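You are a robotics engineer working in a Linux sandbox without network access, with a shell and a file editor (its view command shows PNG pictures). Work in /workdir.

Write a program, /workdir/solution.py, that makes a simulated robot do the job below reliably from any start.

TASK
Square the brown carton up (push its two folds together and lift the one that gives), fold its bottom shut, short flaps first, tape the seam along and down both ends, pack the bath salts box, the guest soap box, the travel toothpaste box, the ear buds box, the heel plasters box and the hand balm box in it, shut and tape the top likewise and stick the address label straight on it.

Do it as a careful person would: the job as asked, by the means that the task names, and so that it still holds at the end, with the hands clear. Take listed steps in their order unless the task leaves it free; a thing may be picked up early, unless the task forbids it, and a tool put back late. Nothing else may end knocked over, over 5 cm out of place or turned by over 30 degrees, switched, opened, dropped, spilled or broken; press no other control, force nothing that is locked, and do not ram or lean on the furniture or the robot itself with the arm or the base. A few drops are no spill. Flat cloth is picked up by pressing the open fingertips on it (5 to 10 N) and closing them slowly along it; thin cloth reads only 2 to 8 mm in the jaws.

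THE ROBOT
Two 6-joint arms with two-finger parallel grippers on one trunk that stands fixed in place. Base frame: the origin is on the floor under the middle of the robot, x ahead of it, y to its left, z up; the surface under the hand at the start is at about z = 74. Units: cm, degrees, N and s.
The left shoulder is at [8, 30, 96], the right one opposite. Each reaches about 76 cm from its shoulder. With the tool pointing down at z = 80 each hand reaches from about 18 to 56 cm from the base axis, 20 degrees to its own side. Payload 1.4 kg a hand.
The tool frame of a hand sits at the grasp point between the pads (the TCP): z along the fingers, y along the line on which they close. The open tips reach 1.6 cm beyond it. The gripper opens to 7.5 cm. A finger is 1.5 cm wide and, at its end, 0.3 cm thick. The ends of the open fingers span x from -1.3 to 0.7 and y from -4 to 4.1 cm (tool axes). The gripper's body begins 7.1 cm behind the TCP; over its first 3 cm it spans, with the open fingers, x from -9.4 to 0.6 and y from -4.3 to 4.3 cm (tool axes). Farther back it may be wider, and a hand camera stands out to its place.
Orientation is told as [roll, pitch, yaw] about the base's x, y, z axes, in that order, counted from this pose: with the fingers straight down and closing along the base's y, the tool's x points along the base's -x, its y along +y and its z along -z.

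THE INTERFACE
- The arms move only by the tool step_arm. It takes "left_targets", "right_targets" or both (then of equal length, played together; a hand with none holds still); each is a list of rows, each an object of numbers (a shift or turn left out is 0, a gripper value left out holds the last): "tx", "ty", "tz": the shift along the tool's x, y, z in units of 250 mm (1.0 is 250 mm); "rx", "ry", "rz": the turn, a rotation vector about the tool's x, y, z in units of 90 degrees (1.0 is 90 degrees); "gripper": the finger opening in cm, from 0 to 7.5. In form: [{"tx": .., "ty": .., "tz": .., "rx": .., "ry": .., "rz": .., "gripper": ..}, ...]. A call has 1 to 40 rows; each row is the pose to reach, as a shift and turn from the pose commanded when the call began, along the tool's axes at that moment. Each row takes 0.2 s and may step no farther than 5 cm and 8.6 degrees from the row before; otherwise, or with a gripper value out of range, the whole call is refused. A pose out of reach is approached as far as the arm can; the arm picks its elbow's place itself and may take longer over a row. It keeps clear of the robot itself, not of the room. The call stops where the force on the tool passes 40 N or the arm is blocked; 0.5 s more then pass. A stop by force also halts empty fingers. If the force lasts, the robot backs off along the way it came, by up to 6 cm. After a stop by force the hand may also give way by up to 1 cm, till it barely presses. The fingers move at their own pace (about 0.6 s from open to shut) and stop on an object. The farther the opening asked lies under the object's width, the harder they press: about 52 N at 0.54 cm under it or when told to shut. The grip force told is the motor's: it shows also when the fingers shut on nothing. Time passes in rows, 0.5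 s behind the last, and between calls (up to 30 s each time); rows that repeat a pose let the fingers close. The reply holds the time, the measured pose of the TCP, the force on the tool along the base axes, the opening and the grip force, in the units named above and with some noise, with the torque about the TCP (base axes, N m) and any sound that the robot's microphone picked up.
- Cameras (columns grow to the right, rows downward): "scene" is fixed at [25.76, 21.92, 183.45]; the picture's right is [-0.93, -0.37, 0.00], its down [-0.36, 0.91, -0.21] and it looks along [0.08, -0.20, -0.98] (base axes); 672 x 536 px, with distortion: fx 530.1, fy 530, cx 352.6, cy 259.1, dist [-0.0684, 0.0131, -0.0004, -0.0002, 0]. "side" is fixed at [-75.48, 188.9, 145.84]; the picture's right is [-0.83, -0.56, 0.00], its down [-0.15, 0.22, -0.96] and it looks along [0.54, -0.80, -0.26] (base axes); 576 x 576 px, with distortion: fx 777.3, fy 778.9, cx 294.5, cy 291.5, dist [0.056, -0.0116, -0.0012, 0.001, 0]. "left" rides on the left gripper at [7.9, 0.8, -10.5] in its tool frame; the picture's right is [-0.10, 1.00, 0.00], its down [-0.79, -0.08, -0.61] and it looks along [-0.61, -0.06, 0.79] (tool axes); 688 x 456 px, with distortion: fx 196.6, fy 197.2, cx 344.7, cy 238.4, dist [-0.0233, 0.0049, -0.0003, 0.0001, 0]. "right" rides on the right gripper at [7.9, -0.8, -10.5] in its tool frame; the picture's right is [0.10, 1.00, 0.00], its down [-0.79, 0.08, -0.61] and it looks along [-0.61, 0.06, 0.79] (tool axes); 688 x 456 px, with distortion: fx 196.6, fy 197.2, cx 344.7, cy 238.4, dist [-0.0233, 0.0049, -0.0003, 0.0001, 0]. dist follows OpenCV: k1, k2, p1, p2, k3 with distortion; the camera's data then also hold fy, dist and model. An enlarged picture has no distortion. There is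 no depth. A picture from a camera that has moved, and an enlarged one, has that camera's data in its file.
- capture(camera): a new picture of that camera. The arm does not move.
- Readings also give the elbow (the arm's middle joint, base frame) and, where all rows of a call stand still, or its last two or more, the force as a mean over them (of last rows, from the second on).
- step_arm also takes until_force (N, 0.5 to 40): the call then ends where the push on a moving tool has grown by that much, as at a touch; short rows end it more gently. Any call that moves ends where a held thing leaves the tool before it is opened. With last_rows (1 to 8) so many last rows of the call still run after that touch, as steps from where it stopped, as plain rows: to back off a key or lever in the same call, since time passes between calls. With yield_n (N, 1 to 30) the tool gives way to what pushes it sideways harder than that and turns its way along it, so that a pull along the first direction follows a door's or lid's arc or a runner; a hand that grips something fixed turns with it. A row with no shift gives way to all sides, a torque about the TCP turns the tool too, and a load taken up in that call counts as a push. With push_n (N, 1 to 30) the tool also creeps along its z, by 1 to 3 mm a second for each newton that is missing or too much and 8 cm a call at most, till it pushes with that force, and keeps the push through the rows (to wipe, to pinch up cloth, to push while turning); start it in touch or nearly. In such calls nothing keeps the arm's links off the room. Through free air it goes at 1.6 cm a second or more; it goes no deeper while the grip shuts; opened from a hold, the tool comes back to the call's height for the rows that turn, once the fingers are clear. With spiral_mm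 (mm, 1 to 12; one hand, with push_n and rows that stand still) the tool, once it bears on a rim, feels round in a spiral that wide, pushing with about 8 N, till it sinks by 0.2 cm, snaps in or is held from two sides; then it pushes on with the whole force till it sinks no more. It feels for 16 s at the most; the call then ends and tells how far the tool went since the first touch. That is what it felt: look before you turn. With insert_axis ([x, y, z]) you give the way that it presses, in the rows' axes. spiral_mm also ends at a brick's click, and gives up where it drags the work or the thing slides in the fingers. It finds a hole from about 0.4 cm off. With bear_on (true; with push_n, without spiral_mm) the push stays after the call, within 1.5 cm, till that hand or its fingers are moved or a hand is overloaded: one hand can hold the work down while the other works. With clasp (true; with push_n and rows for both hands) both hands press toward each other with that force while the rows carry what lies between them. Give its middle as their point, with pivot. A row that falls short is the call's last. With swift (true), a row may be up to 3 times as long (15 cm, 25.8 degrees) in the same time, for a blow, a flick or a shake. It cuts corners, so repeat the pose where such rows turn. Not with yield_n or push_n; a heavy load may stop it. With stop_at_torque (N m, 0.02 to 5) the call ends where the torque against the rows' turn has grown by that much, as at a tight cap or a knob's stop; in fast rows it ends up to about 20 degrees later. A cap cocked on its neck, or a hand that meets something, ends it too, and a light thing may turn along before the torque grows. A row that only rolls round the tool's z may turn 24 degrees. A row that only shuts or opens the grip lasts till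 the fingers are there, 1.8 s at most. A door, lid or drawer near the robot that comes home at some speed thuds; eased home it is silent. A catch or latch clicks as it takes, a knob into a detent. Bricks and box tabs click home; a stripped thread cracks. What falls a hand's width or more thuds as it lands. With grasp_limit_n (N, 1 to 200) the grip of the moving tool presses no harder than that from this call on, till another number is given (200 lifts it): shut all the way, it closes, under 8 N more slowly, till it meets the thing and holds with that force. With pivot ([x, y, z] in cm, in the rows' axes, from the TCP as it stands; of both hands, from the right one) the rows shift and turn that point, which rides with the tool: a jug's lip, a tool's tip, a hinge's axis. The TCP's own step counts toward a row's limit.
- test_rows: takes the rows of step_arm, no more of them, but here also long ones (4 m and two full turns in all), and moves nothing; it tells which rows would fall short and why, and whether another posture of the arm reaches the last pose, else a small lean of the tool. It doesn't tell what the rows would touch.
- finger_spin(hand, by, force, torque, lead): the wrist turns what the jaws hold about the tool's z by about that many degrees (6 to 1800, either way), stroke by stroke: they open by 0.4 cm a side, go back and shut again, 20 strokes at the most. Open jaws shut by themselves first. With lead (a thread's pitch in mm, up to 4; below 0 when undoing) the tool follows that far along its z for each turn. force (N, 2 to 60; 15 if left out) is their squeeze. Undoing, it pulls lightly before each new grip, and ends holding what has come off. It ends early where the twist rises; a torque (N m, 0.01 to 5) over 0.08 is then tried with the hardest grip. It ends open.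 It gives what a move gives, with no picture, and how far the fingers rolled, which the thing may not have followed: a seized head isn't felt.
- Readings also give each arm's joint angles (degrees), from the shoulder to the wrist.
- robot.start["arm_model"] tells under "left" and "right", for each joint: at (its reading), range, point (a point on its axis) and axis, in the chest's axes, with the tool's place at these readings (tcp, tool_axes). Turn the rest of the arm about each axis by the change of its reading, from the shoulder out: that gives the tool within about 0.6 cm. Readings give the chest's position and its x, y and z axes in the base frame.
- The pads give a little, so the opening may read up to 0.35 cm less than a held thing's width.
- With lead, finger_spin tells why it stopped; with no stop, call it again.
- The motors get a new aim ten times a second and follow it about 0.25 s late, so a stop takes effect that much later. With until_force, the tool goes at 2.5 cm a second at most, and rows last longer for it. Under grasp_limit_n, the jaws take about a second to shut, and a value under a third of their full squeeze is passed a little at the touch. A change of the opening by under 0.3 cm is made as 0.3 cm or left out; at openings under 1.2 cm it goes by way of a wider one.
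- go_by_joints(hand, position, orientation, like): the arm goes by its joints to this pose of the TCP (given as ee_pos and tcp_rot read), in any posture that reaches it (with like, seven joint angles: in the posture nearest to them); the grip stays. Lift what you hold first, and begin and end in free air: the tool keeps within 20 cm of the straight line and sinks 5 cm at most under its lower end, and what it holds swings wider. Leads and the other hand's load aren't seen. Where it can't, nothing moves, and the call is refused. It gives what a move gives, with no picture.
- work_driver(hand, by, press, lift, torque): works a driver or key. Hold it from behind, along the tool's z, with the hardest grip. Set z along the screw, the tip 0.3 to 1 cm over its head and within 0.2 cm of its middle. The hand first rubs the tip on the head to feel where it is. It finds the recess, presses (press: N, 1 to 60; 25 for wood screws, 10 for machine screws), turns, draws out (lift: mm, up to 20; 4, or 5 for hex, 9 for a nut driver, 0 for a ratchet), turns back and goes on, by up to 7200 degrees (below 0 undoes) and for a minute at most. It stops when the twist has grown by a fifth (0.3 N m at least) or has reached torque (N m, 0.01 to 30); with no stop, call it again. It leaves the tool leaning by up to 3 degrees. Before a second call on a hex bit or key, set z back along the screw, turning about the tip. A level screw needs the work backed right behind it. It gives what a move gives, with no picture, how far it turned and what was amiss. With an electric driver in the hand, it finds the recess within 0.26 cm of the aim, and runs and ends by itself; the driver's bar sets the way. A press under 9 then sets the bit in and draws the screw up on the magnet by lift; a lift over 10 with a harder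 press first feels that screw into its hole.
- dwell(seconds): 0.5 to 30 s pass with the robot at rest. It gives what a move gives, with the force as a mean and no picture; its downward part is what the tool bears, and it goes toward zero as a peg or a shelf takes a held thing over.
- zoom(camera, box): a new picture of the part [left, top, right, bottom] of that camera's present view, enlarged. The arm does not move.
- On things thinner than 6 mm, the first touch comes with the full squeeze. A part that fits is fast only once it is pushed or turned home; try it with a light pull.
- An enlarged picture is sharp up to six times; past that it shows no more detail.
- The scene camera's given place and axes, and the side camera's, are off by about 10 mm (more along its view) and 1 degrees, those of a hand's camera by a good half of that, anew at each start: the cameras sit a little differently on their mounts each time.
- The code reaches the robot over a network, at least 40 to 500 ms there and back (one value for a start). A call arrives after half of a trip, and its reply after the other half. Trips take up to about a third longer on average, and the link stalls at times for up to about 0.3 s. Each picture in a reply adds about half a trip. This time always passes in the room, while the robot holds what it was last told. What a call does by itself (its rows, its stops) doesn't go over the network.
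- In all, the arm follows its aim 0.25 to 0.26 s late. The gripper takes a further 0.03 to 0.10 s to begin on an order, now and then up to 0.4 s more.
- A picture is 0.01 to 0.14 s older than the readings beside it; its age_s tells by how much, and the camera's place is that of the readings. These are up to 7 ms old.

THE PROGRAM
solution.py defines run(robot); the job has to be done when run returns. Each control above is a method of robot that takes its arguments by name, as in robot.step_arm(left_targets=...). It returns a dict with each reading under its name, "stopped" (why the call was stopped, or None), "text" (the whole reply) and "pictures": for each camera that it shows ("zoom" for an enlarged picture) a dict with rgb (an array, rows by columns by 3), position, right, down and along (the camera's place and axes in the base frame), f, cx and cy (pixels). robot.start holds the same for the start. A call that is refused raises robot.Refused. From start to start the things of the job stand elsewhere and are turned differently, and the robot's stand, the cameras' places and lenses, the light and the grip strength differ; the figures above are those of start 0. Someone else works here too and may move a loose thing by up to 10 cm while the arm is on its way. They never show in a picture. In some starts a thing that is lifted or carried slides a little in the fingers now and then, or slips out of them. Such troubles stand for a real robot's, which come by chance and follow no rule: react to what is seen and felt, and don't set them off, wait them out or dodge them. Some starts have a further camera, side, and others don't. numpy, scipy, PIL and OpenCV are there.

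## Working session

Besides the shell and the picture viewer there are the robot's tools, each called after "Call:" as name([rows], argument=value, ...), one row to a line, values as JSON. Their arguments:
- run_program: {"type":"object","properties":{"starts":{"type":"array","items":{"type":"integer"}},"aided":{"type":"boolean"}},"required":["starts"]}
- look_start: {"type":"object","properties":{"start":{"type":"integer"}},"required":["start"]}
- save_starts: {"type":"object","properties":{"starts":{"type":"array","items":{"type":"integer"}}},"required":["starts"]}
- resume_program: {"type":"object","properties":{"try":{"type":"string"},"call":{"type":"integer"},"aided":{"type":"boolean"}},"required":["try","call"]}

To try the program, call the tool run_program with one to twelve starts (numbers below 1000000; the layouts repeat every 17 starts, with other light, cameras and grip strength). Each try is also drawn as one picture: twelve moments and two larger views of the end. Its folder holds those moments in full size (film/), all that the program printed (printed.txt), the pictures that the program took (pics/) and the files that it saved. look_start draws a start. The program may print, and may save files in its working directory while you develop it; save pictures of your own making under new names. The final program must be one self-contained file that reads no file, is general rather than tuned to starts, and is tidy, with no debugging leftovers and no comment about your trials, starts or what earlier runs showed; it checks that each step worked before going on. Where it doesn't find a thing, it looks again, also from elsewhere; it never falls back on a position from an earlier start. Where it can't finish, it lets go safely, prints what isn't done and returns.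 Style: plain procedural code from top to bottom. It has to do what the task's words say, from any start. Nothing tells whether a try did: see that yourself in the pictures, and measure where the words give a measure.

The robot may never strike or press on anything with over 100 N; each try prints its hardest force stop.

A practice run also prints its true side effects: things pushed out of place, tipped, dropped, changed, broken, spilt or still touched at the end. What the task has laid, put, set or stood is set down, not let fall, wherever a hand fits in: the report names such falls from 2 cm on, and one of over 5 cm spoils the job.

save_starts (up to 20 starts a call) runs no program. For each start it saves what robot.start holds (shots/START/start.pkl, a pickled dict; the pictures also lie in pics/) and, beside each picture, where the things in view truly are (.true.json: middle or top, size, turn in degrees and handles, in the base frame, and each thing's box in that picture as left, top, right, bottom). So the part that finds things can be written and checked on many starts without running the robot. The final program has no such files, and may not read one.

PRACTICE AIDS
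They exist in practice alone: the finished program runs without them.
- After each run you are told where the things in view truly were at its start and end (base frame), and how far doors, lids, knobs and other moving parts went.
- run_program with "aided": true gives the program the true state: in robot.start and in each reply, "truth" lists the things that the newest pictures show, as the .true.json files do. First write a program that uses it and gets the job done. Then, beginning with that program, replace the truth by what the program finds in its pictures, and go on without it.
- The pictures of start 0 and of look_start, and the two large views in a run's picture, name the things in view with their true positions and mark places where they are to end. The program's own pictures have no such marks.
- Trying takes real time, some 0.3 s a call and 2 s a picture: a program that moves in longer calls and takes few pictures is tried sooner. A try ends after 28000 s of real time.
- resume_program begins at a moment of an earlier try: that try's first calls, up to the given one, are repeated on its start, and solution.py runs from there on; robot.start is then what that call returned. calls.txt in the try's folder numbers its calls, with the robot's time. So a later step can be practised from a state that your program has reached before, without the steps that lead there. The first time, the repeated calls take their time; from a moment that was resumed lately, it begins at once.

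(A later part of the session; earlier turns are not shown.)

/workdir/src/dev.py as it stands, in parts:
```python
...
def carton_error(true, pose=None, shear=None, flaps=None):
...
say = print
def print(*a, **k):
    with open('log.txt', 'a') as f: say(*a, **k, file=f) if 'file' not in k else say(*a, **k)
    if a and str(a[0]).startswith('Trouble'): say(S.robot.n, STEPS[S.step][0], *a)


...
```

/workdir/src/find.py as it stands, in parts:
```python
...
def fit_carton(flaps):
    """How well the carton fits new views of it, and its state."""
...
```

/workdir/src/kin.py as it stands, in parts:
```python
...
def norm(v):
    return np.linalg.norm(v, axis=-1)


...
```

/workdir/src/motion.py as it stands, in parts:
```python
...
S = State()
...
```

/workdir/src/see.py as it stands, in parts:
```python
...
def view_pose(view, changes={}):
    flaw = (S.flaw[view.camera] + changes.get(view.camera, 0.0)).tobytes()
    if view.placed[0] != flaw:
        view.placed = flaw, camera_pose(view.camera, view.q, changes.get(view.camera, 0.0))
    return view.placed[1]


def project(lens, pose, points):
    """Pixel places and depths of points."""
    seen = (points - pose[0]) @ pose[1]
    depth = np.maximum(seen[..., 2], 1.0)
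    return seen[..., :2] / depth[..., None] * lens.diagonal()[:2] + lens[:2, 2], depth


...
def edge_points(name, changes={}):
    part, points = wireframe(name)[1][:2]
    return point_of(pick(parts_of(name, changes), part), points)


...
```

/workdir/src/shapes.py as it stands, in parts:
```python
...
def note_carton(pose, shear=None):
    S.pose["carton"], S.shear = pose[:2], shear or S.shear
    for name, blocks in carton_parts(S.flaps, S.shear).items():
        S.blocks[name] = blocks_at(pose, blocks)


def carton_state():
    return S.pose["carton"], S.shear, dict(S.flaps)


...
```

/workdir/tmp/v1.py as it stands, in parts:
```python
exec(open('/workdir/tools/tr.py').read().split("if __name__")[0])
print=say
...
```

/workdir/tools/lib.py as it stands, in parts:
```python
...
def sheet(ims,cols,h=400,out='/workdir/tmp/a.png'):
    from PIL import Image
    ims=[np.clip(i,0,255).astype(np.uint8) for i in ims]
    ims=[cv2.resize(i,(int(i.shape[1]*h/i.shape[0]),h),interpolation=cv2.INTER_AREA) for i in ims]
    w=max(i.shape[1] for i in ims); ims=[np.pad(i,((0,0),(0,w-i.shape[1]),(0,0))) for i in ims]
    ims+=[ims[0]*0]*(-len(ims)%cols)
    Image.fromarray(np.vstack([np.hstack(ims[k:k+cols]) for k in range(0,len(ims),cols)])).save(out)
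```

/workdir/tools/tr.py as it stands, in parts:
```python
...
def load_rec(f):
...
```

```bash
cd /workdir && cat src/turn.py src/label.py
```

```text
# ---------------------------------------------------------------- moving and turning the carton

def carton_blocks(*without):
    return [one for name, blocks in carton_parts(S.flaps, S.shear).items() if name not in without for one in blocks]


def carton_margin(poses):
    """How far the carton keeps from all else at these poses."""
    points = point_of(invert(S.pose["carton"]), edge_points("carton")[::3])
    balls = np.c_[points, np.zeros(len(points))]
    return min(clearance(moved(balls, pose), room(*CARTON_PARTS)[1:]) for pose in poses)


def tumble(start, angle, place, heading):
    """The carton's poses as it is turned about its long axis, just over the table, while it goes to a place and heading."""
    spin = wrap(heading - heading_of(start[1][:, 0]), 180)
    return [shifted(on_table((start[0] + t * (place - start[0]), turn(Z, t * spin) @ start[1] @ turn(X, t * angle)), carton_blocks()),
                    0.2 * (0 < t < 1) * Z) for t in np.linspace(0, 1, 7)]


def flap_grips(face, end, alongs=(-4, 0, 4)):
    return compose(flap_frame(face, end, S.flaps.get((face, end), 0.0), S.shear), pinches(1.5, alongs))


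def best_grip(hand, face, end, poses):
    """The margin and the pose, in the carton's frame, of the pinch of a flap that leaves most room through all these poses."""
    grips = flap_grips(face, end)
    margins = [margin(hand, compose(pose, grips), hand_balls(4.0), room(*CARTON_PARTS)) for pose in poses]
    margins.append(2 * clearance(moved(hand_balls(4.0, -0.5), compose(poses[0], grips)), blocks_at(S.pose["carton"], carton_blocks((face, end)))))
    margins += [slack(hand, backed_off(compose(pose, grips))) / 6 for pose in (poses[0], poses[-1])]
    least = np.minimum.reduce(margins)
    k = np.argmax(np.minimum(least, 2.5) + 0.05 * np.mean(margins, 0))
    return least[k], pick(grips, k)


def reach_in(hand, pose, opening, back=4.5):
    """Bring the open fingers round a flap, after a last look at the carton."""
    fingers(**{hand: opening})
    go(hand, backed_off(pose, back))
    pose = compose(stayed("carton"), pose)
    move(**{hand: [pose]}, step=1.0)
    return pose


def pinched(*hands):
    require(all(0.1 < gap(hand) < 0.6 for hand in hands), "the fingers missed the flap")


def carry(hand, grip, poses):
    """Lead the pinched carton through its poses."""
    pinched(hand)
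    move(**{hand: [compose(pose, grip) for pose in poses]}, step=1.2, swing=4.0, hold=2)
    dbg(fl('carried'))
    note_carton(poses[-1])


def leave_flap(hand):
    fingers(**{hand: 3.0})
    move(**{hand: [backed_off(aimed(hand))]}, step=1.5)


def plan_raise(end, place, heading):
    """The margin, the grip and the poses with which the left hand stands the lying carton up with this end on top.

    Where the hand cannot lie level it meets the upper flap askew, which bends a little."""
    start, face = S.pose["carton"], max(LONG_FACES, key=lambda face: outward(face)[2])
    way = np.sign((start[1] @ turn(X, 90.0))[2, 2]) * ENDS[end]
    poses, plans = tumble(start, 90 * way, place, heading), []
    line = point_of(compose(start, flap_frame(face, end, 0, S.shear)), (FLAP - 1.5) * Y)
    for tilt in (0, 20):
        askew = turn(start[1][:, 0], way * tilt)
        path = [(line + askew @ (start[0] - line), askew @ start[1])] + poses[1 + tilt // 15:]
        least, grip = best_grip("left", face, end, path)
        plans.append((min(least, carton_margin(poses), 2.0) - tilt / 40, grip, path))
    return max(plans, key=lambda plan: plan[0])


def raise_carton(end, spots):
    spot = first_good(spots, lambda spot: plan_raise(end, *spot)[0], 1.3)
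    least, grip, poses = plan_raise(end, *spot)
    dbg('raise', spot, least, desc('left', compose(poses[0], grip)), desc('left', compose(poses[-1], grip)))
    pinch = reach_in("left", compose(poses[0], grip), 4.0)
    move([shifted(pinch, angle_between(poses[0][1], S.pose["carton"][1]) / 14 * Z)], grip={"left": 0}, step=0.5, hold=4)
    carry("left", grip, poses[1:])
    leave_flap("left")


def plan_laying(place, heading):
    """The margin, the grip, the poses and the hand's way off with which the right hand lays the carton on its near
    wall: it pinches the far top flap by its end, past the short flap."""
    start, far = S.pose["carton"], faces_for_hands(LONG_FACES)["left"]
    poses = tumble(start, 90 if far == "back" else -90, place, heading)
    inward = -seam_direction()
    pinch = point_of(compose(start, flap_frame(far, "top", 0, S.shear)), 3.2 * Y) - 10.3 * inward, aim(heading_of(inward), 50, 180)
    grip = compose(invert(start), pinch)
    hands = [compose(pose, grip) for pose in poses]
    leaving = [shifted(hands[-1], up * Z - 6.5 * toward(heading)) for up in (0.6, 7)]
    least = min(margin("right", pose, hand_balls(3.0), room(*CARTON_PARTS)[k == 0:]) for k, pose in enumerate(hands + leaving))
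    return min(least, carton_margin(poses)), grip, poses, leaving


def press_down(spots, beside, force):
    """Hold the carton down with the left fingertips, clear of the right hand at some poses, and of where the motors aim."""
    rival = np.vstack([body_balls("right", shifted(pose, by), hand_balls(3.0)) + (0, 0, 0, 1) for pose in beside for by in (0 * Z, force / 3.5 * Z)])
    press, least = first_good([best_touch("left", spot, Z, rival) for spot in spots], lambda plan: plan[1])
    dbg('press', least, desc('left', press))
    fingers(left=0)
    go("left", shifted(press, 3 * Z))
    move([press, with_tip(press, -force * Z)], step=0.8)
    return press


def ease_off(press):
    move([press, shifted(press, 4 * Z)], step=1.0)
    stand_by("left")


def lay_on_side(spots):
    def judge(spot):
        least, _, poses, _ = plan_laying(*spot)
        return min(least, supposing(poses[-1], lambda: max(plan_raise("top", *spot)[0] for spot in UPRIGHT_SPOTS[::3]))) if least > 0 else least

    spot = first_good(spots, judge, 1.3)
    least, grip, poses, leaving = plan_laying(*spot)
    pinch, inward = compose(poses[0], grip), -seam_direction()
    far = outward(faces_for_hands(LONG_FACES)["left"])
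    dbg('lay', spot, least)
    fingers(right=3.0)
    go("right", shifted(pinch, -4.5 * inward + Z))
    press = press_down([roller_spot(-1, ROLLER_RADIUS - 0.5) + 5 * far], [shifted(pinch, by * inward) for by in (-4, 3)], 22)
    move(right=[shifted(pinch, -2.5 * inward), with_tip(pinch, 6 * inward)], step=0.6, hold=2)
    fingers(5, right=0)
    move(right=[pinch], step=0.8)
    ease_off(press)
    carry("right", grip, poses[1:])
    # The short flap's edge holds the inner finger like a barb.
    press = press_down([poses[-1][0] + (WIDE + 0.5) * Z + along * toward(spot[1]) for along in (0, 3, 6)], [aimed("right"), leaving[0]], 16)
    move(right=[shifted(aimed("right"), 0.6 * Z)], grip={"right": 1.6}, hold=3)
    move(right=leaving[:1], step=0.7, hold=2)
    dbg(fl('out'))
    ease_off(press)
    move(right=leaving[1:])


def slide_carton(end, target):
    """Pinch a long flap and slide the standing carton to a pose."""
    for _ in range(3):
        if norm(target[0] - S.pose["carton"][0]) < 1.5 and angle_between(target[1], S.pose["carton"][1]) < 3.5:
            return
        poses = [between(S.pose["carton"], target, t)[:2] for t in np.linspace(0, 1, 5)]
        least, grip, hand = max([(*best_grip(hand, face, end, poses), hand) for hand in HANDS for face in LONG_FACES], key=lambda plan: plan[0])
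        dbg('slide', hand, least, desc(hand, compose(poses[0], grip)), desc(hand, compose(poses[-1], grip)))
        reach_in(hand, compose(poses[0], grip), 4.0)
        fingers(5, **{hand: 0})
        carry(hand, grip, poses[1:] + [target])
        leave_flap(hand)
        stand_by(hand)
        track()


def spot_pose(spot, end):
    """The standing carton's pose at a place and heading, turned whichever way round is nearer."""
    heading = heading_of(S.pose["carton"][1][:, 0])
    return standing(*spot[0][:2], heading + wrap(spot[1] - heading, 180), end)


def spots(*ranges):
    return [(vec(x, y, TABLE), heading) for x, y, heading in itertools.product(*ranges)]


UPSIDE_DOWN_SPOTS = spots((44,), (-5,), (-65, -55))
LYING_SPOTS = spots((50,), (-7, -11), (-44, -54)) + spots((47, 45), (-15, -19), (-54, -64))
UPRIGHT_SPOTS = spots((47,), (-7,), (-24, -44)) + spots((45,), (-15,), (-24, -44))
PACKING_SPOT = vec(43, -15, TABLE), -65
SEAM_SPOTS = spots((50, 48, 46), (-7, -10, -13), (-26, -30, -35))


# ---------------------------------------------------------------- the address label

LABEL_PINCH, LABEL_OFF_SEAM = -4.2, 3.8
LABEL_BALLS = np.array([(x, y, -0.3 * (y + 4), 1.5) for x in (-2.5, 2.5) for y in (-1.5, 1.5, 4.5)])


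def label_place():
    """The label's pose on the shut carton: beside the seam and along it."""
    along = -seam_direction()
    return S.pose["carton"][0] + (HIGH + WALL / 2) * Z + LABEL_OFF_SEAM * np.cross(Z, along), axes_of(np.cross(along, Z), along, Z)


def take_label():
    """Pinch the end of the label that stands out of the feeder, and draw it off."""
    relocate("label")
    slant, lean, roll = grid(range(-40, 41, 5), (66, 72, 78), (90, -90))
    R = aim(90 + slant, lean, roll)
    grips, pose = (LABEL_PINCH * Y - R @ TIP, R), S.pose["label"]
    stages = [pose, shifted(pose, -11 * pose[1][:, 1] + Z), shifted(label_place(), 1.3 * Z)]
    margins = np.minimum.reduce([slack("left", compose(stage, grips)) / 6 for stage in stages]
                                + [margin("left", compose(stage, grips), hand_balls(3.0, -1.0), room("label")) for stage in stages[:2]])
    k = np.argmax(np.minimum(margins, 1.5) - abs(slant) / 60 + lean / 60)
    grip = pick(grips, k)
    dbg('label', margins[k], slant[k], lean[k], roll[k])
    fingers(left=3.0)
    go("left", shifted(compose(pose, grip), -5 * pose[1][:, 1]))
    stayed("label")
    pose = S.pose["label"]
    move([compose(pose, grip)], step=0.8, hold=1)
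    settle(left=compose(pose, grip))
    fingers(6, left=0)
    S.blocks["feeder"] = S.blocks["label"][1:]
    take_up("left", "label", grip, LABEL_BALLS)
    move([compose(shifted(pose, -back * pose[1][:, 1] + up * Z), grip) for back, up in ((3, 0.3), (11, 1), (13, 8))], step=0.6)
    note("label", pose)
    if still_there("label"):
        empty_hand("left")
        del S.blocks["feeder"]
        raise Trouble("the label stayed on the feeder")
    forget("label")


def stick_label():
    """Lay the label's free end on the carton, press it on, let go of the other end and wipe it all down."""
    target = label_place()
    pose = compose(shifted(target, 1.3 * Z), S.grip["left"])
    go("left", shifted(pose, 6 * Z))
    settle(left=shifted(pose, 6 * Z))
    lift(-6 * Z, "left", step=0.6)
    wipe = [target[1] @ vec(x, y - 2.5, 0) for x, y in ((0, 4.8), (2.4, 4.8), (2.4, -4.8), (0, -4.8), (0, 4.8), (-2.4, 4.8), (-2.4, -4.8))]
    press, least = best_touch("right", point_of(target, vec(0, 2.5, 0.5)), Z, body_balls("left", pose, hand_balls(2)), wipe)
    dbg('press', least, desc('right', press))
    fingers(right=0)
    go("right", shifted(press, 4 * Z))
    move(right=[press, with_tip(press, -12 * Z)], step=0.6, hold=2)
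    let_go("left", target, 1.6)
    del S.blocks["label"]
    move([shifted(pose, -4 * target[1][:, 1]), shifted(pose, -6 * target[1][:, 1] + 7 * Z)], step=0.8)
    spots = [shifted(press, by) for by in wipe]
    holding = press_down([roller_spot(9.5, ROLLER_RADIUS - 0.5) + side * target[1][:, 0] for side in (0, 4, -4)], spots, 20)
    move(right=[with_tip(spot, -6 * Z) for spot in [press] + spots] + [spots[-1], shifted(spots[-1], 4 * Z)], step=0.8)
    ease_off(holding)
    stand_by("right")


def check_label():
    track()
    note("label", label_place())
    fit = snap_to_edges(views_of("label"), ["label"], {"label": 2 * ON_TABLE})["label"]
    del S.blocks["label"]
    dbg('label fit', 100 * fit, angle_between(S.pose["label"][1], label_place()[1]), S.pose['label'][0] - label_place()[0])
    require(fit > 0.5 and angle_between(S.pose["label"][1], label_place()[1]) < 10, "the label does not lie straight on the carton")
```

```bash
cd /workdir && cat runs/113_start33/log.txt | cut -c1-260 | grep -n -i -E "trouble|track|step|== |GAVE|ck_" | head -70; ls runs/113_start33 | head -50
```

```text
3:DONE find the things cpu 19 == checkpoint 01 at call 64 t=178.9
9:DONE lay the tape gun ready cpu 1 == checkpoint 02 at call 82 t=227.4
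15:94 TROUBLE Trouble('the hand balm box has moved') @ clear_table:2728 > move_aside:2629 > shift_box:2523 > take_box:2427 > seen_from:1368 > stayed:1350 > require:191  th=2.0  [36.6, 10.4, 74.2] -105.0 0
16:Trouble: the hand balm box has moved
17:101 TRACK true [34.6  3.2 74.6] hd -105 up [-0. -1. -0.] th 2  | prior (0.1,0.0,0.0) hd 0.1 sh 0  | seen (0.0,-0.1,0.3) hd -0.1 sh 2  0.8
23:DONE make room cpu 11 == checkpoint 03 at call 122 t=292.8
24:125 TRACK true [34.6  3.2 74.6] hd -105 up [-0. -1. -0.] th 2  | prior (0.0,-0.1,0.3) hd -0.1 sh 2  | seen (0.1,-0.1,0.1) hd 0.0 sh 1  0.74
27:134 TRACK true [34.6  3.2 74.6] hd -105 up [-0. -1. -0.] th 2  | prior (0.1,-0.1,0.1) hd 0.0 sh 1  | seen (0.1,-0.0,0.0) hd -0.1 sh 0  0.92
39:152 TRACK true [ 45.5 -14.4  74.6] hd -85 up [-0. -1.  0.] th 2  | prior (2.0,10.0,1.3) hd -4.9 sh 10  | seen (-0.0,-0.1,0.3) hd -0.2 sh 2  0.87
47:178 TRACK true [ 45.5 -14.4  74.6] hd -85 up [-0. -1. -0.] th 2  | prior (-0.0,-0.2,0.3) hd -0.2 sh 2  | seen (0.1,-0.1,0.1) hd 0.0 sh 1  0.92
59:196 TRACK true [ 46.9 -11.   75.7] hd -87 up [ 0. -1.  0.] th 11  | prior (0.6,0.6,0.2) hd -3.4 sh 1  | seen (0.0,-0.1,0.3) hd -0.2 sh 2  0.89
62:205 TRACK true [ 46.9 -11.   75.7] hd -87 up [ 0. -1.  0.] th 11  | prior (0.0,-0.1,0.3) hd -0.2 sh 2  | seen (0.1,-0.1,0.1) hd -0.1 sh 1  0.94
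67:216 TRACK true [47.9 -4.8 81.8] hd -89 up [ 0. -1. -0.] th 86  | prior (-0.4,1.6,0.0) hd -0.8 sh 2  | seen (0.0,-0.1,0.0) hd -0.1 sh 0  0.89
68:DONE square the carton up cpu 11 == checkpoint 04 at call 216 t=522.4
71:222 TRACK true [47.9 -4.8 81.8] hd -89 up [-0. -1. -0.] th 86  | prior (0.0,-0.1,-0.0) hd -0.2 sh 0  | seen (0.1,-0.0,-0.0) hd -0.8 sh -0  0.87
73:232 TRACK true [44.4 -4.4 86.6] hd -65 up [ 0.  0. -1.] th 82  | prior (-0.4,-0.6,-0.0) hd -0.4 sh 5  | seen (0.1,-0.1,-0.0) hd -0.1 sh -0  0.83
74:DONE stand the carton on its top cpu 2 == checkpoint 05 at call 232 t=561.9
77:239 TRACK true [44.4 -4.4 86.6] hd -65 up [ 0. -0. -1.] th 82 bb=-1 | prior (0.1,-0.1,-0.0) hd -0.1 sh -0  | seen (0.0,0.0,-0.0) hd 0.3 sh -0  0.88
78:250 TRACK true [43.7 -4.8 86.6] hd -65 up [ 0.  0. -1.] th 90  | prior (0.3,-0.2,-0.0) hd 0.0 sh -0  | seen (0.0,-0.0,-0.0) hd -0.0 sh -0  0.87
79:DONE set the carton square cpu 1 == checkpoint 06 at call 250 t=598.9
81:257 TRACK true [43.7 -4.7 86.6] hd -65 up [ 0. -0. -1.] th 90 bb=-1 | prior (0.0,-0.1,-0.0) hd -0.1 sh -0  | seen (-0.0,0.1,-0.0) hd 0.2 sh -0  0.85
85:288 TRACK true [43.3 -4.4 86.6] hd -66 up [ 0.  0. -1.] th 87 rb=49 | prior (0.4,-0.3,-0.0) hd 0.9 sh 4 rb-4 | seen (0.0,-0.1,-0.0) hd -0.0 sh -0  0.89
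88:303 TRACK true [43.3 -4.2 86.6] hd -66 up [ 0.  0. -1.] th 87 fb=-1 rb=92 | prior (0.0,-0.3,-0.0) hd 0.1 sh -1  | seen (0.0,-0.1,-0.0) hd 0.2 sh -0  0.9
89:DONE fold the short bottom flaps cpu 7 == checkpoint 07 at call 303 t=740.6
92:309 TRACK true [43.3 -4.2 86.6] hd -66 up [-0.  0. -1.] th 87 bb=-2 fb=-1 lb=91 lt=1 rb=92 | prior (0.0,-0.1,-0.0) hd 0.0 sh -0  | seen (0.1,-0.1,-0.0) hd -0.4 sh -0  0.87
94:319 TRACK true [ 47.6 -12.9  86.6] hd -26 up [ 0.  0. -1.] th 87 fb=-1 lb=91 rb=92 | prior (0.4,-0.1,-0.0) hd 0.4 sh -0  | seen (0.0,-0.1,-0.0) hd -0.1 sh -0  0.89
96:326 TRACK true [ 47.6 -12.9  86.6] hd -26 up [-0. -0. -1.] th 87 fb=-1 lb=91 rb=92 | prior (0.0,-0.2,-0.0) hd -0.1 sh -0  | seen (-0.1,-0.0,-0.0) hd 0.3 sh 0  0.83
98:360 TRACK true [ 47.4 -14.   86.6] hd -26 up [ 0.  0. -1.] th 87 fb=53 ft=2 lb=91 rb=92 | prior (0.1,1.0,-0.0) hd 0.2 sh 0  | seen (0.1,-0.1,-0.0) hd -0.0 sh -0  0.81
99:DONE fold the long bottom flaps cpu 6 == checkpoint 08 at call 360 t=871.8
100:365 TRACK true [ 47.4 -14.   86.6] hd -26 up [ 0.  0. -1.] th 87 fb=53 ft=2 lb=91 rb=92 | prior (0.1,-0.1,-0.0) hd -0.0 sh -0  | seen (0.1,-0.1,-0.0) hd -0.0 sh -0  0.81
105:380 TRACK true [ 47.4 -14.   86.6] hd -26 up [ 0. -0. -1.] th 87 bb=32 fb=53 lb=91 rb=92 | prior (0.1,-0.1,-0.0) hd -0.0 sh -0  | seen (0.1,-0.2,-0.0) hd -0.2 sh -0  0.77
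123:445 TRACK true [ 47.5 -13.8  86.6] hd -26 up [ 0. -0. -1.] th 87 bb=90 fb=90 lb=91 rb=92 | prior (-0.0,-0.3,-0.0) hd -0.1 sh -0  | seen (0.2,-0.2,-0.0) hd -180.0 sh -0  0.67
127:DONE tape the bottom cpu 15 == checkpoint 09 at call 456 t=1098.3
138:495 TRACK true [ 45.9 -18.9  81.9] hd -65 up [ 0. -1.  0.] th 87 bb=90 fb=90 lb=90 rb=91 | prior (1.1,-0.1,-0.0) hd -178.6 sh -0  | seen (6.9,3.0,-0.0) hd -179.3 sh 6  0.6
141:516 TRACK true [ 45.9 -18.9  81.9] hd -65 up [ 0. -1.  0.] th 87 bb=90 bt=-1 fb=90 lb=90 rb=91 | prior (6.9,3.0,-0.0) hd -179.3 sh 6  | seen (6.9,3.0,-0.0) hd -179.2 sh 6  0.63
142:520 TROUBLE Trouble('the fingers missed the flap') @ turn_over:2765 > raise_carton:1962 > carry:1929 > pinched:1924 > require:191  th=87.4 bb=90 bt=-1 fb=90 lb=90 rb=91 [47.8, -17.4, 74.2] -71.0 0
143:Trouble: the fingers missed the flap
144:528 TRACK true [ 47.9 -17.7  81.9] hd -71 up [ 0. -1.  0.] th 87 bb=90 fb=90 lb=90 rb=91 | prior (4.8,1.8,-0.0) hd -173.2 sh 6  | seen (7.2,2.3,-0.0) hd -178.9 sh 6  0.62
147:535 TRACK true [ 47.9 -17.7  81.9] hd -71 up [-0. -1. -0.] th 87 bb=90 bt=-1 fb=90 lb=90 rb=91 | prior (7.2,2.3,-0.0) hd -179.0 sh 6  | seen (7.3,2.4,-0.0) hd -179.8 sh 6  0.61
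148:537 TROUBLE Trouble('the fingers missed the flap') @ turn_over:2765 > raise_carton:1962 > carry:1929 > pinched:1924 > require:191  th=87.4 bb=90 bt=-1 fb=90 lb=90 rb=91 [50.6, -20.3, 74.2] -68.0 0
149:Trouble: the fingers missed the flap
150:576 TRACK true [ 50.8 -20.6  81.8] hd -68 up [-0. -1. -0.] th 87 bb=90 fb=90 lb=90 rb=91 | prior (4.4,5.3,-0.0) hd 177.4 sh 6  | seen (7.2,2.3,0.0) hd 179.6 sh 3  0.59
153:612 TRACK true [ 50.8 -20.7  81.9] hd -68 up [-0. -1.  0.] th 87 bb=90 bt=-1 fb=90 lb=90 lt=10 rb=91 | prior (7.2,2.4,-0.0) hd 179.3 sh 3 lt-10 | seen (7.1,2.3,-0.0) hd 179.6 sh 3 lt-10 0.57
154:616 TROUBLE Trouble('the fingers missed the flap') @ turn_over:2765 > raise_carton:1962 > carry:1929 > pinched:1924 > require:191  th=87.4 bb=90 bt=-1 fb=90 lb=90 rb=91 [53.5, -23.3, 74.2] -68.0 0
155:Trouble: the fingers missed the flap
156:655 TRACK true [ 53.6 -23.6  81.8] hd -68 up [-0. -1. -0.] th 87 bb=90 fb=90 lb=90 rb=91 | prior (4.4,5.2,0.0) hd 179.8 sh 3  | seen (7.2,2.3,0.0) hd 179.3 sh 4  0.59
159:687 TRACK true [ 53.6 -23.6  81.9] hd -68 up [-0. -1. -0.] th 87 bb=90 bt=-1 fb=90 lb=90 lt=10 rb=91 | prior (7.2,2.3,-0.0) hd 179.3 sh 4 lt-10 | seen (7.2,2.3,-0.0) hd 179.4 sh 4 lt-10 0.6
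160:691 TROUBLE Trouble('the fingers missed the flap') @ turn_over:2765 > raise_carton:1962 > carry:1929 > pinched:1924 > require:191  th=87.4 bb=90 bt=-1 fb=90 lb=90 rb=91 [53.6, -23.2, 75.5] -69.0 7
161:Trouble: the fingers missed the flap
162:730 TRACK true [ 53.3 -23.8  81.9] hd -70 up [ 0. -1.  0.] th 87 bb=90 fb=90 lb=90 rb=91 | prior (7.5,2.5,-0.0) hd -179.1 sh 4  | seen (7.2,2.1,-0.0) hd 179.6 sh 3  0.59
165:768 TRACK true [ 53.3 -23.7  81.9] hd -70 up [-0. -1. -0.] th 87 bb=90 bt=-1 fb=90 lb=90 lt=10 rb=91 | prior (7.2,2.1,-0.0) hd 179.7 sh 3 lt-10 | seen (7.4,1.8,0.3) hd 179.7 sh 11 lt-10 0.59
166:772 TROUBLE Trouble('the fingers missed the flap') @ turn_over:2765 > raise_carton:1962 > carry:1929 > pinched:1924 > require:191  th=87.4 bb=90 bt=-1 fb=90 lb=90 rb=91 [53.6, -23.1, 75.2] -72.0 6
167:Trouble: the fingers missed the flap
168:809 TRACK true [ 53.7 -23.4  81.8] hd -73 up [ 0. -1.  0.] th 87 bb=90 fb=90 lb=90 rb=91 | prior (7.1,1.4,0.3) hd -177.8 sh 11  | seen (7.3,1.9,-0.0) hd 179.5 sh 4  0.58
169:== checkpoint end at call 810 t=1760.4
calls.txt
ck_01.pkl
ck_02.pkl
ck_03.pkl
ck_04.pkl
ck_05.pkl
ck_06.pkl
ck_07.pkl
ck_08.pkl
ck_09.pkl
ck_end.pkl
film
film.png
log.txt
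pics
printed.txt
rec_0066_relocate.pkl
rec_0070_relocate.pkl
rec_0082_relocate.pkl
rec_0085_relocate.pkl
rec_0094_relocate.pkl
rec_0101_track.pkl
rec_0106_relocate.pkl
rec_0121_relocate.pkl
rec_0125_track.pkl
rec_0134_track.pkl
rec_0152_track.pkl
rec_0156_relocate.pkl
rec_0170_relocate.pkl
rec_0178_track.pkl
rec_0196_track.pkl
rec_0205_track.pkl
rec_0216_track.pkl
rec_0222_track.pkl
rec_0232_track.pkl
rec_0239_track.pkl
rec_0250_track.pkl
rec_0257_track.pkl
rec_0288_track.pkl
rec_0303_track.pkl
rec_0309_track.pkl
rec_0319_track.pkl
rec_0326_track.pkl
rec_0360_track.pkl
rec_0365_track.pkl
rec_0367_relocate.pkl
rec_0371_relocate.pkl
rec_0378_hand.pkl
rec_0380_track.pkl
rec_0445_track.pkl
```

```bash
cd /workdir && cat tools/tr.py && cat tools/lib.py && grep -n "def track" -A32 src/dev.py | head -80; grep -n "def save_rec\|rec_" src/dev.py
```

```text
"""offline replay of recorded carton tracks"""
exec(open('/workdir/tools/lib.py').read())
import glob,sys,copy
def load_rec(f):
    global views_of
    L=pickle.load(open(f,'rb')); S.__dict__.update(copy.deepcopy(L['prior'])); S.robot=None
    V=[]
    for r in L['rec'][:3]:
        S.now=r['now']; V.append(_make_view(r['camera'],dict(r['pic'],rgb=cv2.imdecode(r['pic']['rgb'],1))))
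    views_of=lambda name:V
    return L,V,carton_truth(L['truth'])
import os
os.chdir('/workdir')
_src=''.join(open(f'src/{p}.py').read() for p in open('src/ORDER').read().split())+open('src/dev.py').read()
exec(compile(_src,'lib','exec'))
S.flaw={h:np.zeros(18) for h in HANDS}; S.goal,S.load,S.carried,S.pose,S.blocks,S.flaps,S.held,S.grip=({} for _ in range(8))

def sheet(ims,cols,h=400,out='/workdir/tmp/a.png'):
    from PIL import Image
    ims=[np.clip(i,0,255).astype(np.uint8) for i in ims]
    ims=[cv2.resize(i,(int(i.shape[1]*h/i.shape[0]),h),interpolation=cv2.INTER_AREA) for i in ims]
    w=max(i.shape[1] for i in ims); ims=[np.pad(i,((0,0),(0,w-i.shape[1]),(0,0))) for i in ims]
    ims+=[ims[0]*0]*(-len(ims)%cols)
    Image.fromarray(np.vstack([np.hstack(ims[k:k+cols]) for k in range(0,len(ims),cols)])).save(out)
223:def track(*flaps, **k):
224-    if not hasattr(S.robot, 'union'): return _track(*flaps, **k)
225-    S.robot.union = {}; REC.clear(); prior = state_copy(); result = None
226-    try:
227-        result = _track(*flaps, **k)
228-    except Trouble:
229-        if 'carton' not in CHEAT: raise
230-    finally:
231-        true = carton_truth(S.robot.union)
232-        dump('track', prior=prior, flaps=flaps)
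233-    if true:
234-        (O, R), th, fa = true
235-        print(f"{S.robot.n} TRACK true {O.round(1)} hd {heading_of(R[:, 0]):.0f} up {R[2].round(2)} th {th:.0f} {flap_text(S.robot.union)} | prior {carton_error(true, prior['pose'].get('carton'), prior['shear'], prior['flaps'])} | seen {carton_error(true)} {result and np.round(result, 2)}")
236-        if 'carton' in CHEAT:
237-            S.flaps.update(fa); note_carton((O, R), th)
238-    else:
239-        print(S.robot.n, 'TRACK no truth', result, fl())
240-    return result
241-
242-
243-def relocate(name):
244-    if name == 'carton' or not hasattr(S.robot, 'union'): return _relocate(name)
245-    S.robot.union = {}; REC.clear(); prior = state_copy()
246-    result = _relocate(name)
247-    print(S.robot.n, 'SEEN', errors(S.robot.union, [name]), 'moved', norm(S.pose[name][0] - prior['pose'].get(name, S.pose[name])[0]).round(1))
248-    dump('relocate', prior=prior, thing=name)
249-    return result
250-
251-
252-def look_in_hand(hand):
253-    S.robot.union = {}; REC.clear(); prior = state_copy(); name = S.held[hand]
254-    _look_in_hand(hand)
255-    t = {NAMES.get(k, k): t for k, t in S.robot.union.items()}.get(name)
217:    pickle.dump(dict(rec=REC[:], truth=dict(S.robot.union), **more), open(f'rec_{S.robot.n:04d}_{name}.pkl', 'wb')); REC.clear()
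```

```bash
cd /workdir && sed -n 120,140p runs/113_start33/log.txt | cut -c1-300; cat runs/113_start48/log.txt | cut -c1-240 | grep -n -i -E "trouble|track|step|== |GAVE|ck_" | head -70
```

```text
404 laid roller [12.   0.1 -5.5] b=56 C [43.7, -20.7, 86.6] -26.0 7
  [call 405 heard: snap]
405 cut roller [12.4 -0.7 -5.5] b=28 C [43.7, -20.7, 86.6] -26.0
445 TRACK true [ 47.5 -13.8  86.6] hd -26 up [ 0. -0. -1.] th 87 bb=90 fb=90 lb=91 rb=92 | prior (-0.0,-0.3,-0.0) hd -0.1 sh -0  | seen (0.2,-0.2,-0.0) hd -180.0 sh -0  0.67
446 brighter [-2.8 -3.1 -2.9 -2.7 -2.9] redder [2. 2. 2. 2. 2.]
450 brighter [-3.6 -4.2 -3.1] redder [2.2 2.2 2.2]
456 brighter [0.4 0.8 1.1] redder [0.7 0.6 0.5]
DONE tape the bottom cpu 15 == checkpoint 09 at call 456 t=1098.3
456 first_good 8 1.5
456 lay (array([ 47., -19.,  74.]), -64) 1.5
460 first_good 1 1.2
460 press 1.2 (hd -97 lean 60 q [40. 55. 58.])
471 carried th=87.4 bb=90 bt=-3 ft=2 lb=90 lt=24 [45.6, -18.6, 74.4] -64.0 2
471 first_good 3 -0.6
471 press -0.6 (hd -63 lean 48 q [ 26.  16. -65.])
  [call 474 text: left hand out of reach, approached as far as the arm can: row 19 (row 19: the arm would meet the other arm; short by 0.3 cm and 0.0 degrees)]
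  [call 475 text: right hand out of reach, approached as far as the arm can: row 1 (row 1: the arm would meet the other arm; short by 1.1 cm and 0.0 degrees)]
476 out th=87.4 bb=90 bt=-1 lt=10 rb=91 [45.8, -18.6, 74.2] -65.0 0
495 TRACK true [ 45.9 -18.9  81.9] hd -65 up [ 0. -1.  0.] th 87 bb=90 fb=90 lb=90 rb=91 | prior (1.1,-0.1,-0.0) hd -178.6 sh -0  | seen (6.9,3.0,-0.0) hd -179.3 sh 6  0.6
495 first_good 1 1.4
495 raise (array([47., -7., 74.]), -24) 1.4 (hd -24 lean 77 q [-36. -40.  62.]) (hd -24 lean 48 q [ 4. -8. -9.])
3:DONE find the things cpu 23 == checkpoint 01 at call 64 t=173.5
6:76 TROUBLE Trouble('the gun has moved') @ turn_gun:2117 > take_gun:2088 > stayed:1350 > require:191  th=2.0  [47.3, 5.4, 74.2] -97.0 0
7:Trouble: the gun has moved
8:83 TRACK true [46.4 -2.  74.6] hd -97 up [-0. -1. -0.] th 2  | prior (0.4,0.1,0.0) hd 0.2 sh 0  | seen (0.2,0.1,0.1) hd 0.1 sh 1  0.6
14:DONE lay the tape gun ready cpu 4 == checkpoint 02 at call 111 t=250.0
32:164 TRACK true [46.4 -2.  74.6] hd -97 up [-0. -1. -0.] th 2  | prior (0.2,0.1,0.1) hd 0.1 sh 1  | seen (0.3,0.1,0.1) hd 0.1 sh 1  0.66
44:197 TRACK true [46.4 -2.  74.6] hd -97 up [-0. -1. -0.] th 2  | prior (0.3,0.1,0.1) hd 0.1 sh 1  | seen (0.3,0.1,0.1) hd 0.1 sh 1  0.66
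50:213 TRACK true [46.4 -2.  74.6] hd -97 up [-0. -1. -0.] th 2  | prior (0.3,0.1,0.1) hd 0.1 sh 1  | seen (0.3,0.1,0.1) hd 0.1 sh 1  0.65
59:DONE make room cpu 25 == checkpoint 03 at call 236 t=488.0
60:239 TRACK true [46.4 -2.  74.6] hd -97 up [-0. -1. -0.] th 2  | prior (0.3,0.1,0.1) hd 0.1 sh 1  | seen (0.3,0.1,0.1) hd 0.1 sh 1  0.65
63:263 TRACK true [46.4 -2.  74.6] hd -97 up [-0. -1.  0.] th 2  | prior (0.3,0.1,0.1) hd 0.1 sh 1  | seen (0.3,0.1,0.1) hd 0.1 sh 1  0.66
75:284 TRACK true [47.3 -4.2 74.6] hd -91 up [-0. -1. -0.] th 2  | prior (0.2,-0.1,1.3) hd 0.5 sh 10  | seen (0.3,0.1,0.1) hd 0.2 sh 1  0.66
78:293 TRACK true [47.2 -4.2 74.6] hd -90 up [-0. -1. -0.] th 2  | prior (0.3,0.1,0.1) hd 0.1 sh 1  | seen (0.4,0.0,-0.0) hd -0.0 sh -0  0.76
90:311 TRACK true [47.5 -7.2 74.6] hd -88 up [ 0. -1. -0.] th 2  | prior (-0.0,2.9,1.3) hd -2.2 sh 10  | seen (0.3,0.0,0.1) hd 0.2 sh 1  0.67
93:320 TRACK true [47.5 -7.3 74.6] hd -88 up [-0. -1. -0.] th 2  | prior (0.3,0.1,0.1) hd 0.2 sh 1  | seen (0.4,0.0,0.0) hd 0.1 sh 0  0.8
105:338 TRACK true [46.9 -7.1 75.5] hd -90 up [-0. -1. -0.] th 9  | prior (0.6,0.1,0.4) hd -0.4 sh 3  | seen (0.3,0.1,0.1) hd 0.1 sh 1  0.63
115:373 TRACK true [46.9 -7.1 75.5] hd -90 up [-0. -1. -0.] th 9  | prior (0.3,0.0,0.2) hd 0.1 sh 1  | seen (0.4,0.0,0.0) hd 0.1 sh 0  0.77
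120:404 TRACK true [47.4 -5.2 81.8] hd -86 up [-0. -1. -0.] th 86 bt=-1 | prior (0.1,1.9,0.0) hd -3.5 sh 2  | seen (0.3,-0.0,-0.0) hd 179.9 sh 8  0.83
121:DONE square the carton up cpu 25 == checkpoint 04 at call 404 t=808.5
124:405 TROUBLE Trouble('a place is out of reach') @ stand_upside_down:2738 > raise_carton:1960 > reach_in:1917 > go:659 > require:191  th=None  [47.3, -4.6, 74.2] -86.0 0
125:Trouble: a place is out of reach
126:411 TRACK true [47.4 -5.1 81.8] hd -86 up [-0. -1. -0.] th 86  | prior (0.4,-0.0,-0.0) hd 179.9 sh 8  | seen (0.1,-0.1,-0.0) hd 179.9 sh 8  0.6
129:413 TROUBLE Trouble('a place is out of reach') @ stand_upside_down:2738 > raise_carton:1960 > reach_in:1917 > go:659 > require:191  th=86.0  [47.3, -4.6, 74.2] -86.0 0
130:Trouble: a place is out of reach
131:433 TRACK true [47.4 -5.1 81.8] hd -86 up [-0. -1. -0.] th 86  | prior (0.1,-0.1,-0.0) hd 179.9 sh 8  | seen (0.1,-0.1,-0.0) hd 179.9 sh 8  0.61
134:435 TROUBLE Trouble('a place is out of reach') @ stand_upside_down:2738 > raise_carton:1960 > reach_in:1917 > go:659 > require:191  th=86.0  [47.3, -4.6, 74.2] -86.0 0
135:Trouble: a place is out of reach
136:455 TRACK true [47.4 -5.1 81.8] hd -86 up [-0. -1. -0.] th 86  | prior (0.1,-0.1,-0.0) hd 179.9 sh 8  | seen (0.2,-0.1,-0.0) hd 179.9 sh 8  0.63
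139:457 TROUBLE Trouble('a place is out of reach') @ stand_upside_down:2738 > raise_carton:1960 > reach_in:1917 > go:659 > require:191  th=86.0  [47.3, -4.6, 74.2] -86.0 0
140:Trouble: a place is out of reach
141:472 TRACK true [47.4 -5.1 81.8] hd -86 up [-0. -1. -0.] th 86  | prior (0.2,-0.1,-0.0) hd 179.9 sh 8  | seen (0.2,-0.1,-0.0) hd 179.9 sh 8  0.63
144:474 TROUBLE Trouble('a place is out of reach') @ stand_upside_down:2738 > raise_carton:1960 > reach_in:1917 > go:659 > require:191  th=86.0  [47.3, -4.6, 74.2] -86.0 0
145:Trouble: a place is out of reach
146:480 TRACK true [47.4 -5.1 81.8] hd -86 up [-0. -1. -0.] th 86  | prior (0.2,-0.1,-0.0) hd 179.9 sh 8  | seen (0.2,-0.1,-0.0) hd 179.9 sh 8  0.63
147:== checkpoint end at call 481 t=866.5
```

```bash
cd /workdir && export OMP_NUM_THREADS=1 OPENBLAS_NUM_THREADS=1 && grep -n "^def show" -A22 src/dev.py | head -50; cat > tmp/q1.py <<'EOF'
exec(open('/workdir/tools/tr.py').read())
L,V,T=load_rec('runs/113_start33/rec_0495_track.pkl')
say(len(L['rec']),[r['camera'] for r in L['rec']])
prior=carton_state()
f,st=fit_carton(())
say('fit from prior',f,carton_error(T))
def draw(v):
    im=v.rgb.copy()
    for p in project(v.lens,view_pose(v),edge_points('carton'))[0]:
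        cv2.circle(im,tuple(int(x) for x in p),1,(0,255,0),-1)
    return im
ims=[draw(v) for v in V]
(O,R),th,fa=T
S.flaps.update(fa); note_carton((O,R),th)
ims+=[draw(v) for v in V]
f,st=fit_carton(()); say('fit from truth',f,carton_error(T))
sheet(ims,3,420)
EOF
python3 tmp/q1.py
```

```text
62:def show(tag="", hands=HANDS):
63-    for h in hands:
64-        p, R = where(h); a = aimed(h)
65-        print(f"{S.robot.n} {tag} {h[0]} tip={(p + R @ TIP).round(1)} lag={(a[0] - p).round(1)} F={force(h).round(0)} gap={gap(h)}".replace("  ", " "))
66-
67-
68-def project_dev(pic, P):
69-    A = np.array([pic["right"], pic["down"], pic["along"]])
70-    c = (np.atleast_2d(P) - pic["position"]) @ A.T
71-    x = c[:, :2] / c[:, 2:]
72-    if "dist" in pic:
73-        r2 = (x ** 2).sum(1, keepdims=True)
74-        x = x * (1 + pic["dist"][0] * r2 + pic["dist"][1] * r2 ** 2)
75-    return x * pic["f"] + [pic["cx"], pic["cy"]]
76-
77-
78-def snap(name, centre=None, size=40, cams=("scene", "side")):
79-    """Save enlarged pictures round a point."""
80-    ims = []
81-    for cam in cams:
82-        if cam in ("left", "right"):
83-            ims.append(S.robot.capture(camera=cam)["pictures"][cam]["rgb"]); continue
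84-        if cam not in S.cams:
12 ['scene', 'left', 'right', 'scene', 'left', 'right', 'scene', 'left', 'right', 'scene', 'left', 'right']
fit from prior 0.5758928571428571 (-0.2,0.4,0.3) hd -179.0 sh -6 
fit from truth 0.5469879518072289 (-0.1,-0.4,0.0) hd 0.8 sh 0 
```

View /workdir/tmp/a.png

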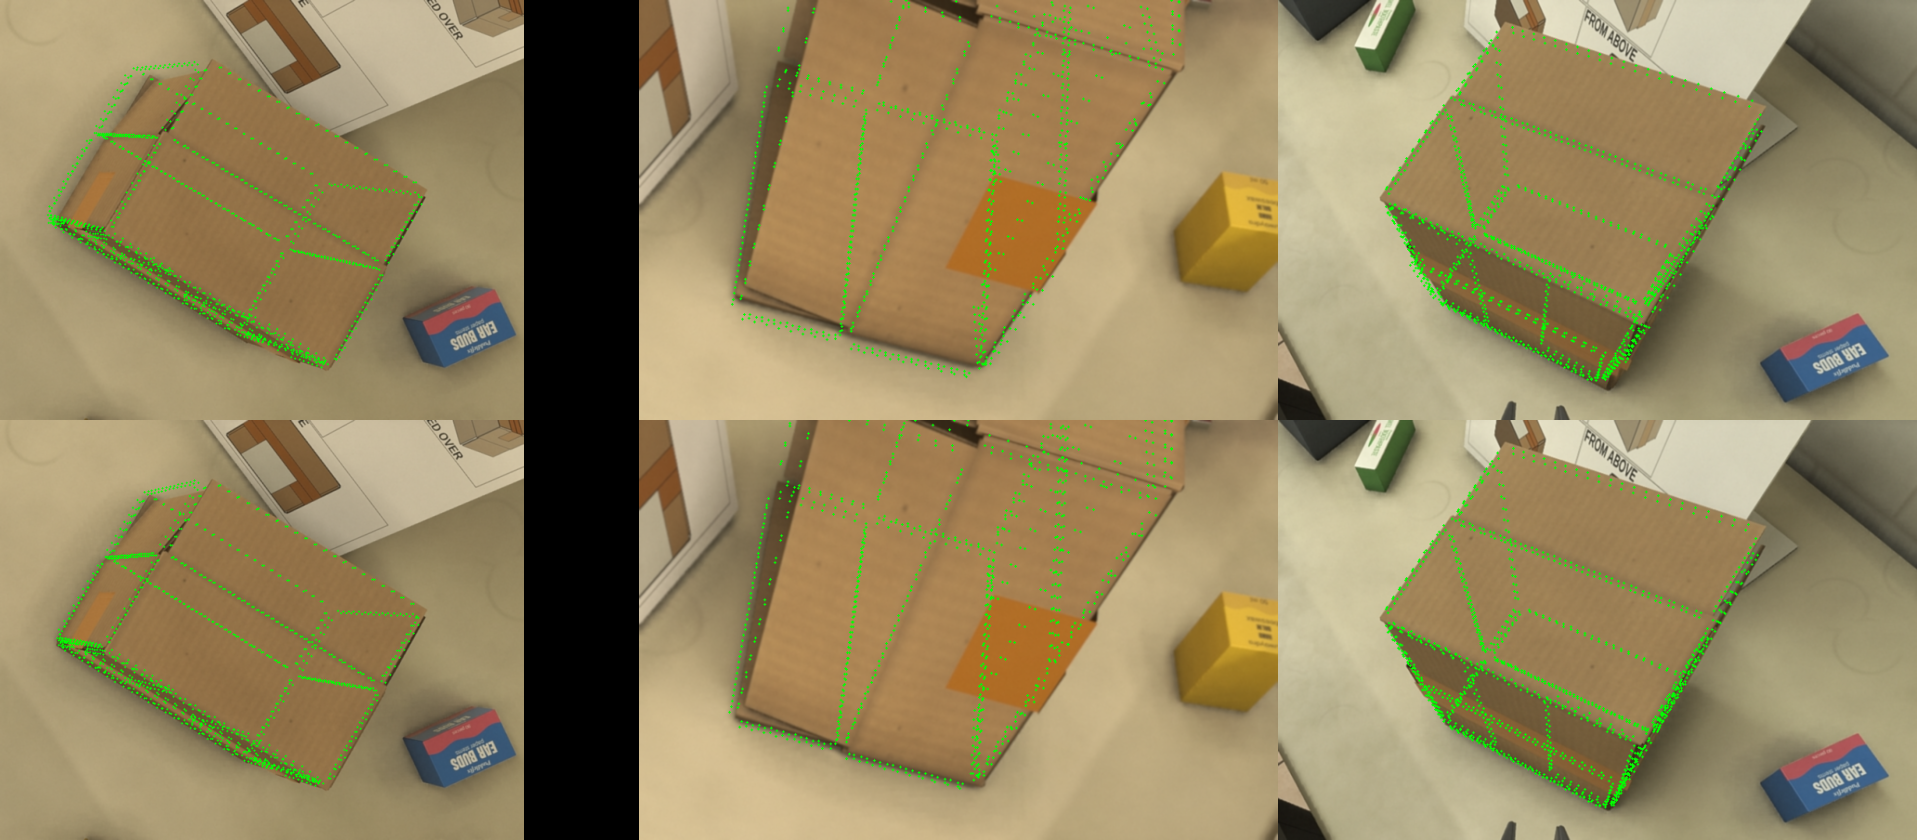

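```bash
cd /workdir && cat > tmp/q2.py <<'EOF'
import re,glob,numpy as np
rows=[]
for f in sorted(glob.glob('runs/1[01]*/log.txt')+glob.glob('runs/09*/log.txt')):
    for l in open(f):
        m=re.match(r'(\d+) TRACK true .*? up \[(.*?)\] th (\d+) (.*?)\| prior \((.*?)\) hd (\S+) sh (\S+)(.*?)\| seen \((.*?)\) hd (\S+) sh (\S+)(.*) (\S+)$',l.strip())
        if not m or m[13]=='None': continue
        up=np.array(m[2].split(),float); th=int(m[3])
        cls='flat' if th<50 else ('lying' if abs(up[2])<0.5 else 'stand')+('-shut' if 'bb=9' in m[4] or 'bb=8' in m[4] else '')
        e=np.linalg.norm(np.array(m[9].split(','),float)); pe=np.linalg.norm(np.array(m[5].split(','),float))
        rows.append((cls,float(m[13]),e,abs(float(m[10])),pe,f,m[1],abs(float(m[11]))))
for c in sorted({r[0] for r in rows}):
    R=[r for r in rows if r[0]==c]; good=[r for r in R if r[2]<1.2 and r[3]<4]; bad=[r for r in R if r not in good]
    print(c,len(good),np.percentile([r[1] for r in good],[0,1,5,25,50]).round(2),'bad',len(bad))
    seen=set()
    for r in bad:
        if r[5] in seen: continue
        seen.add(r[5]); print('   ',r[5][5:-8],r[6],'fit',r[1],'err',round(r[2],1),'hd',r[3],'prior',round(r[4],1))
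EOF
python3 tmp/q2.py
```

```text
flat 459 [0.6  0.65 0.82 0.88 0.92] bad 0
lying 59 [0.72 0.75 0.81 0.87 0.9 ] bad 6
    113_start48 404 fit 0.83 err 0.3 hd 179.9 prior 1.9
lying-shut 33 [0.61 0.63 0.7  0.76 0.78] bad 11
    113_start33 495 fit 0.6 err 7.5 hd 179.3 prior 1.1
stand 630 [0.54 0.66 0.73 0.81 0.87] bad 3
    110_start27 460 fit 0.54 err 11.7 hd 160.7 prior 64.2
stand-shut 195 [0.63 0.65 0.71 0.75 0.81] bad 3
    113_start33 445 fit 0.67 err 0.3 hd 180.0 prior 0.3
    113_start41 887 fit 0.65 err 0.3 hd 179.8 prior 0.4
```

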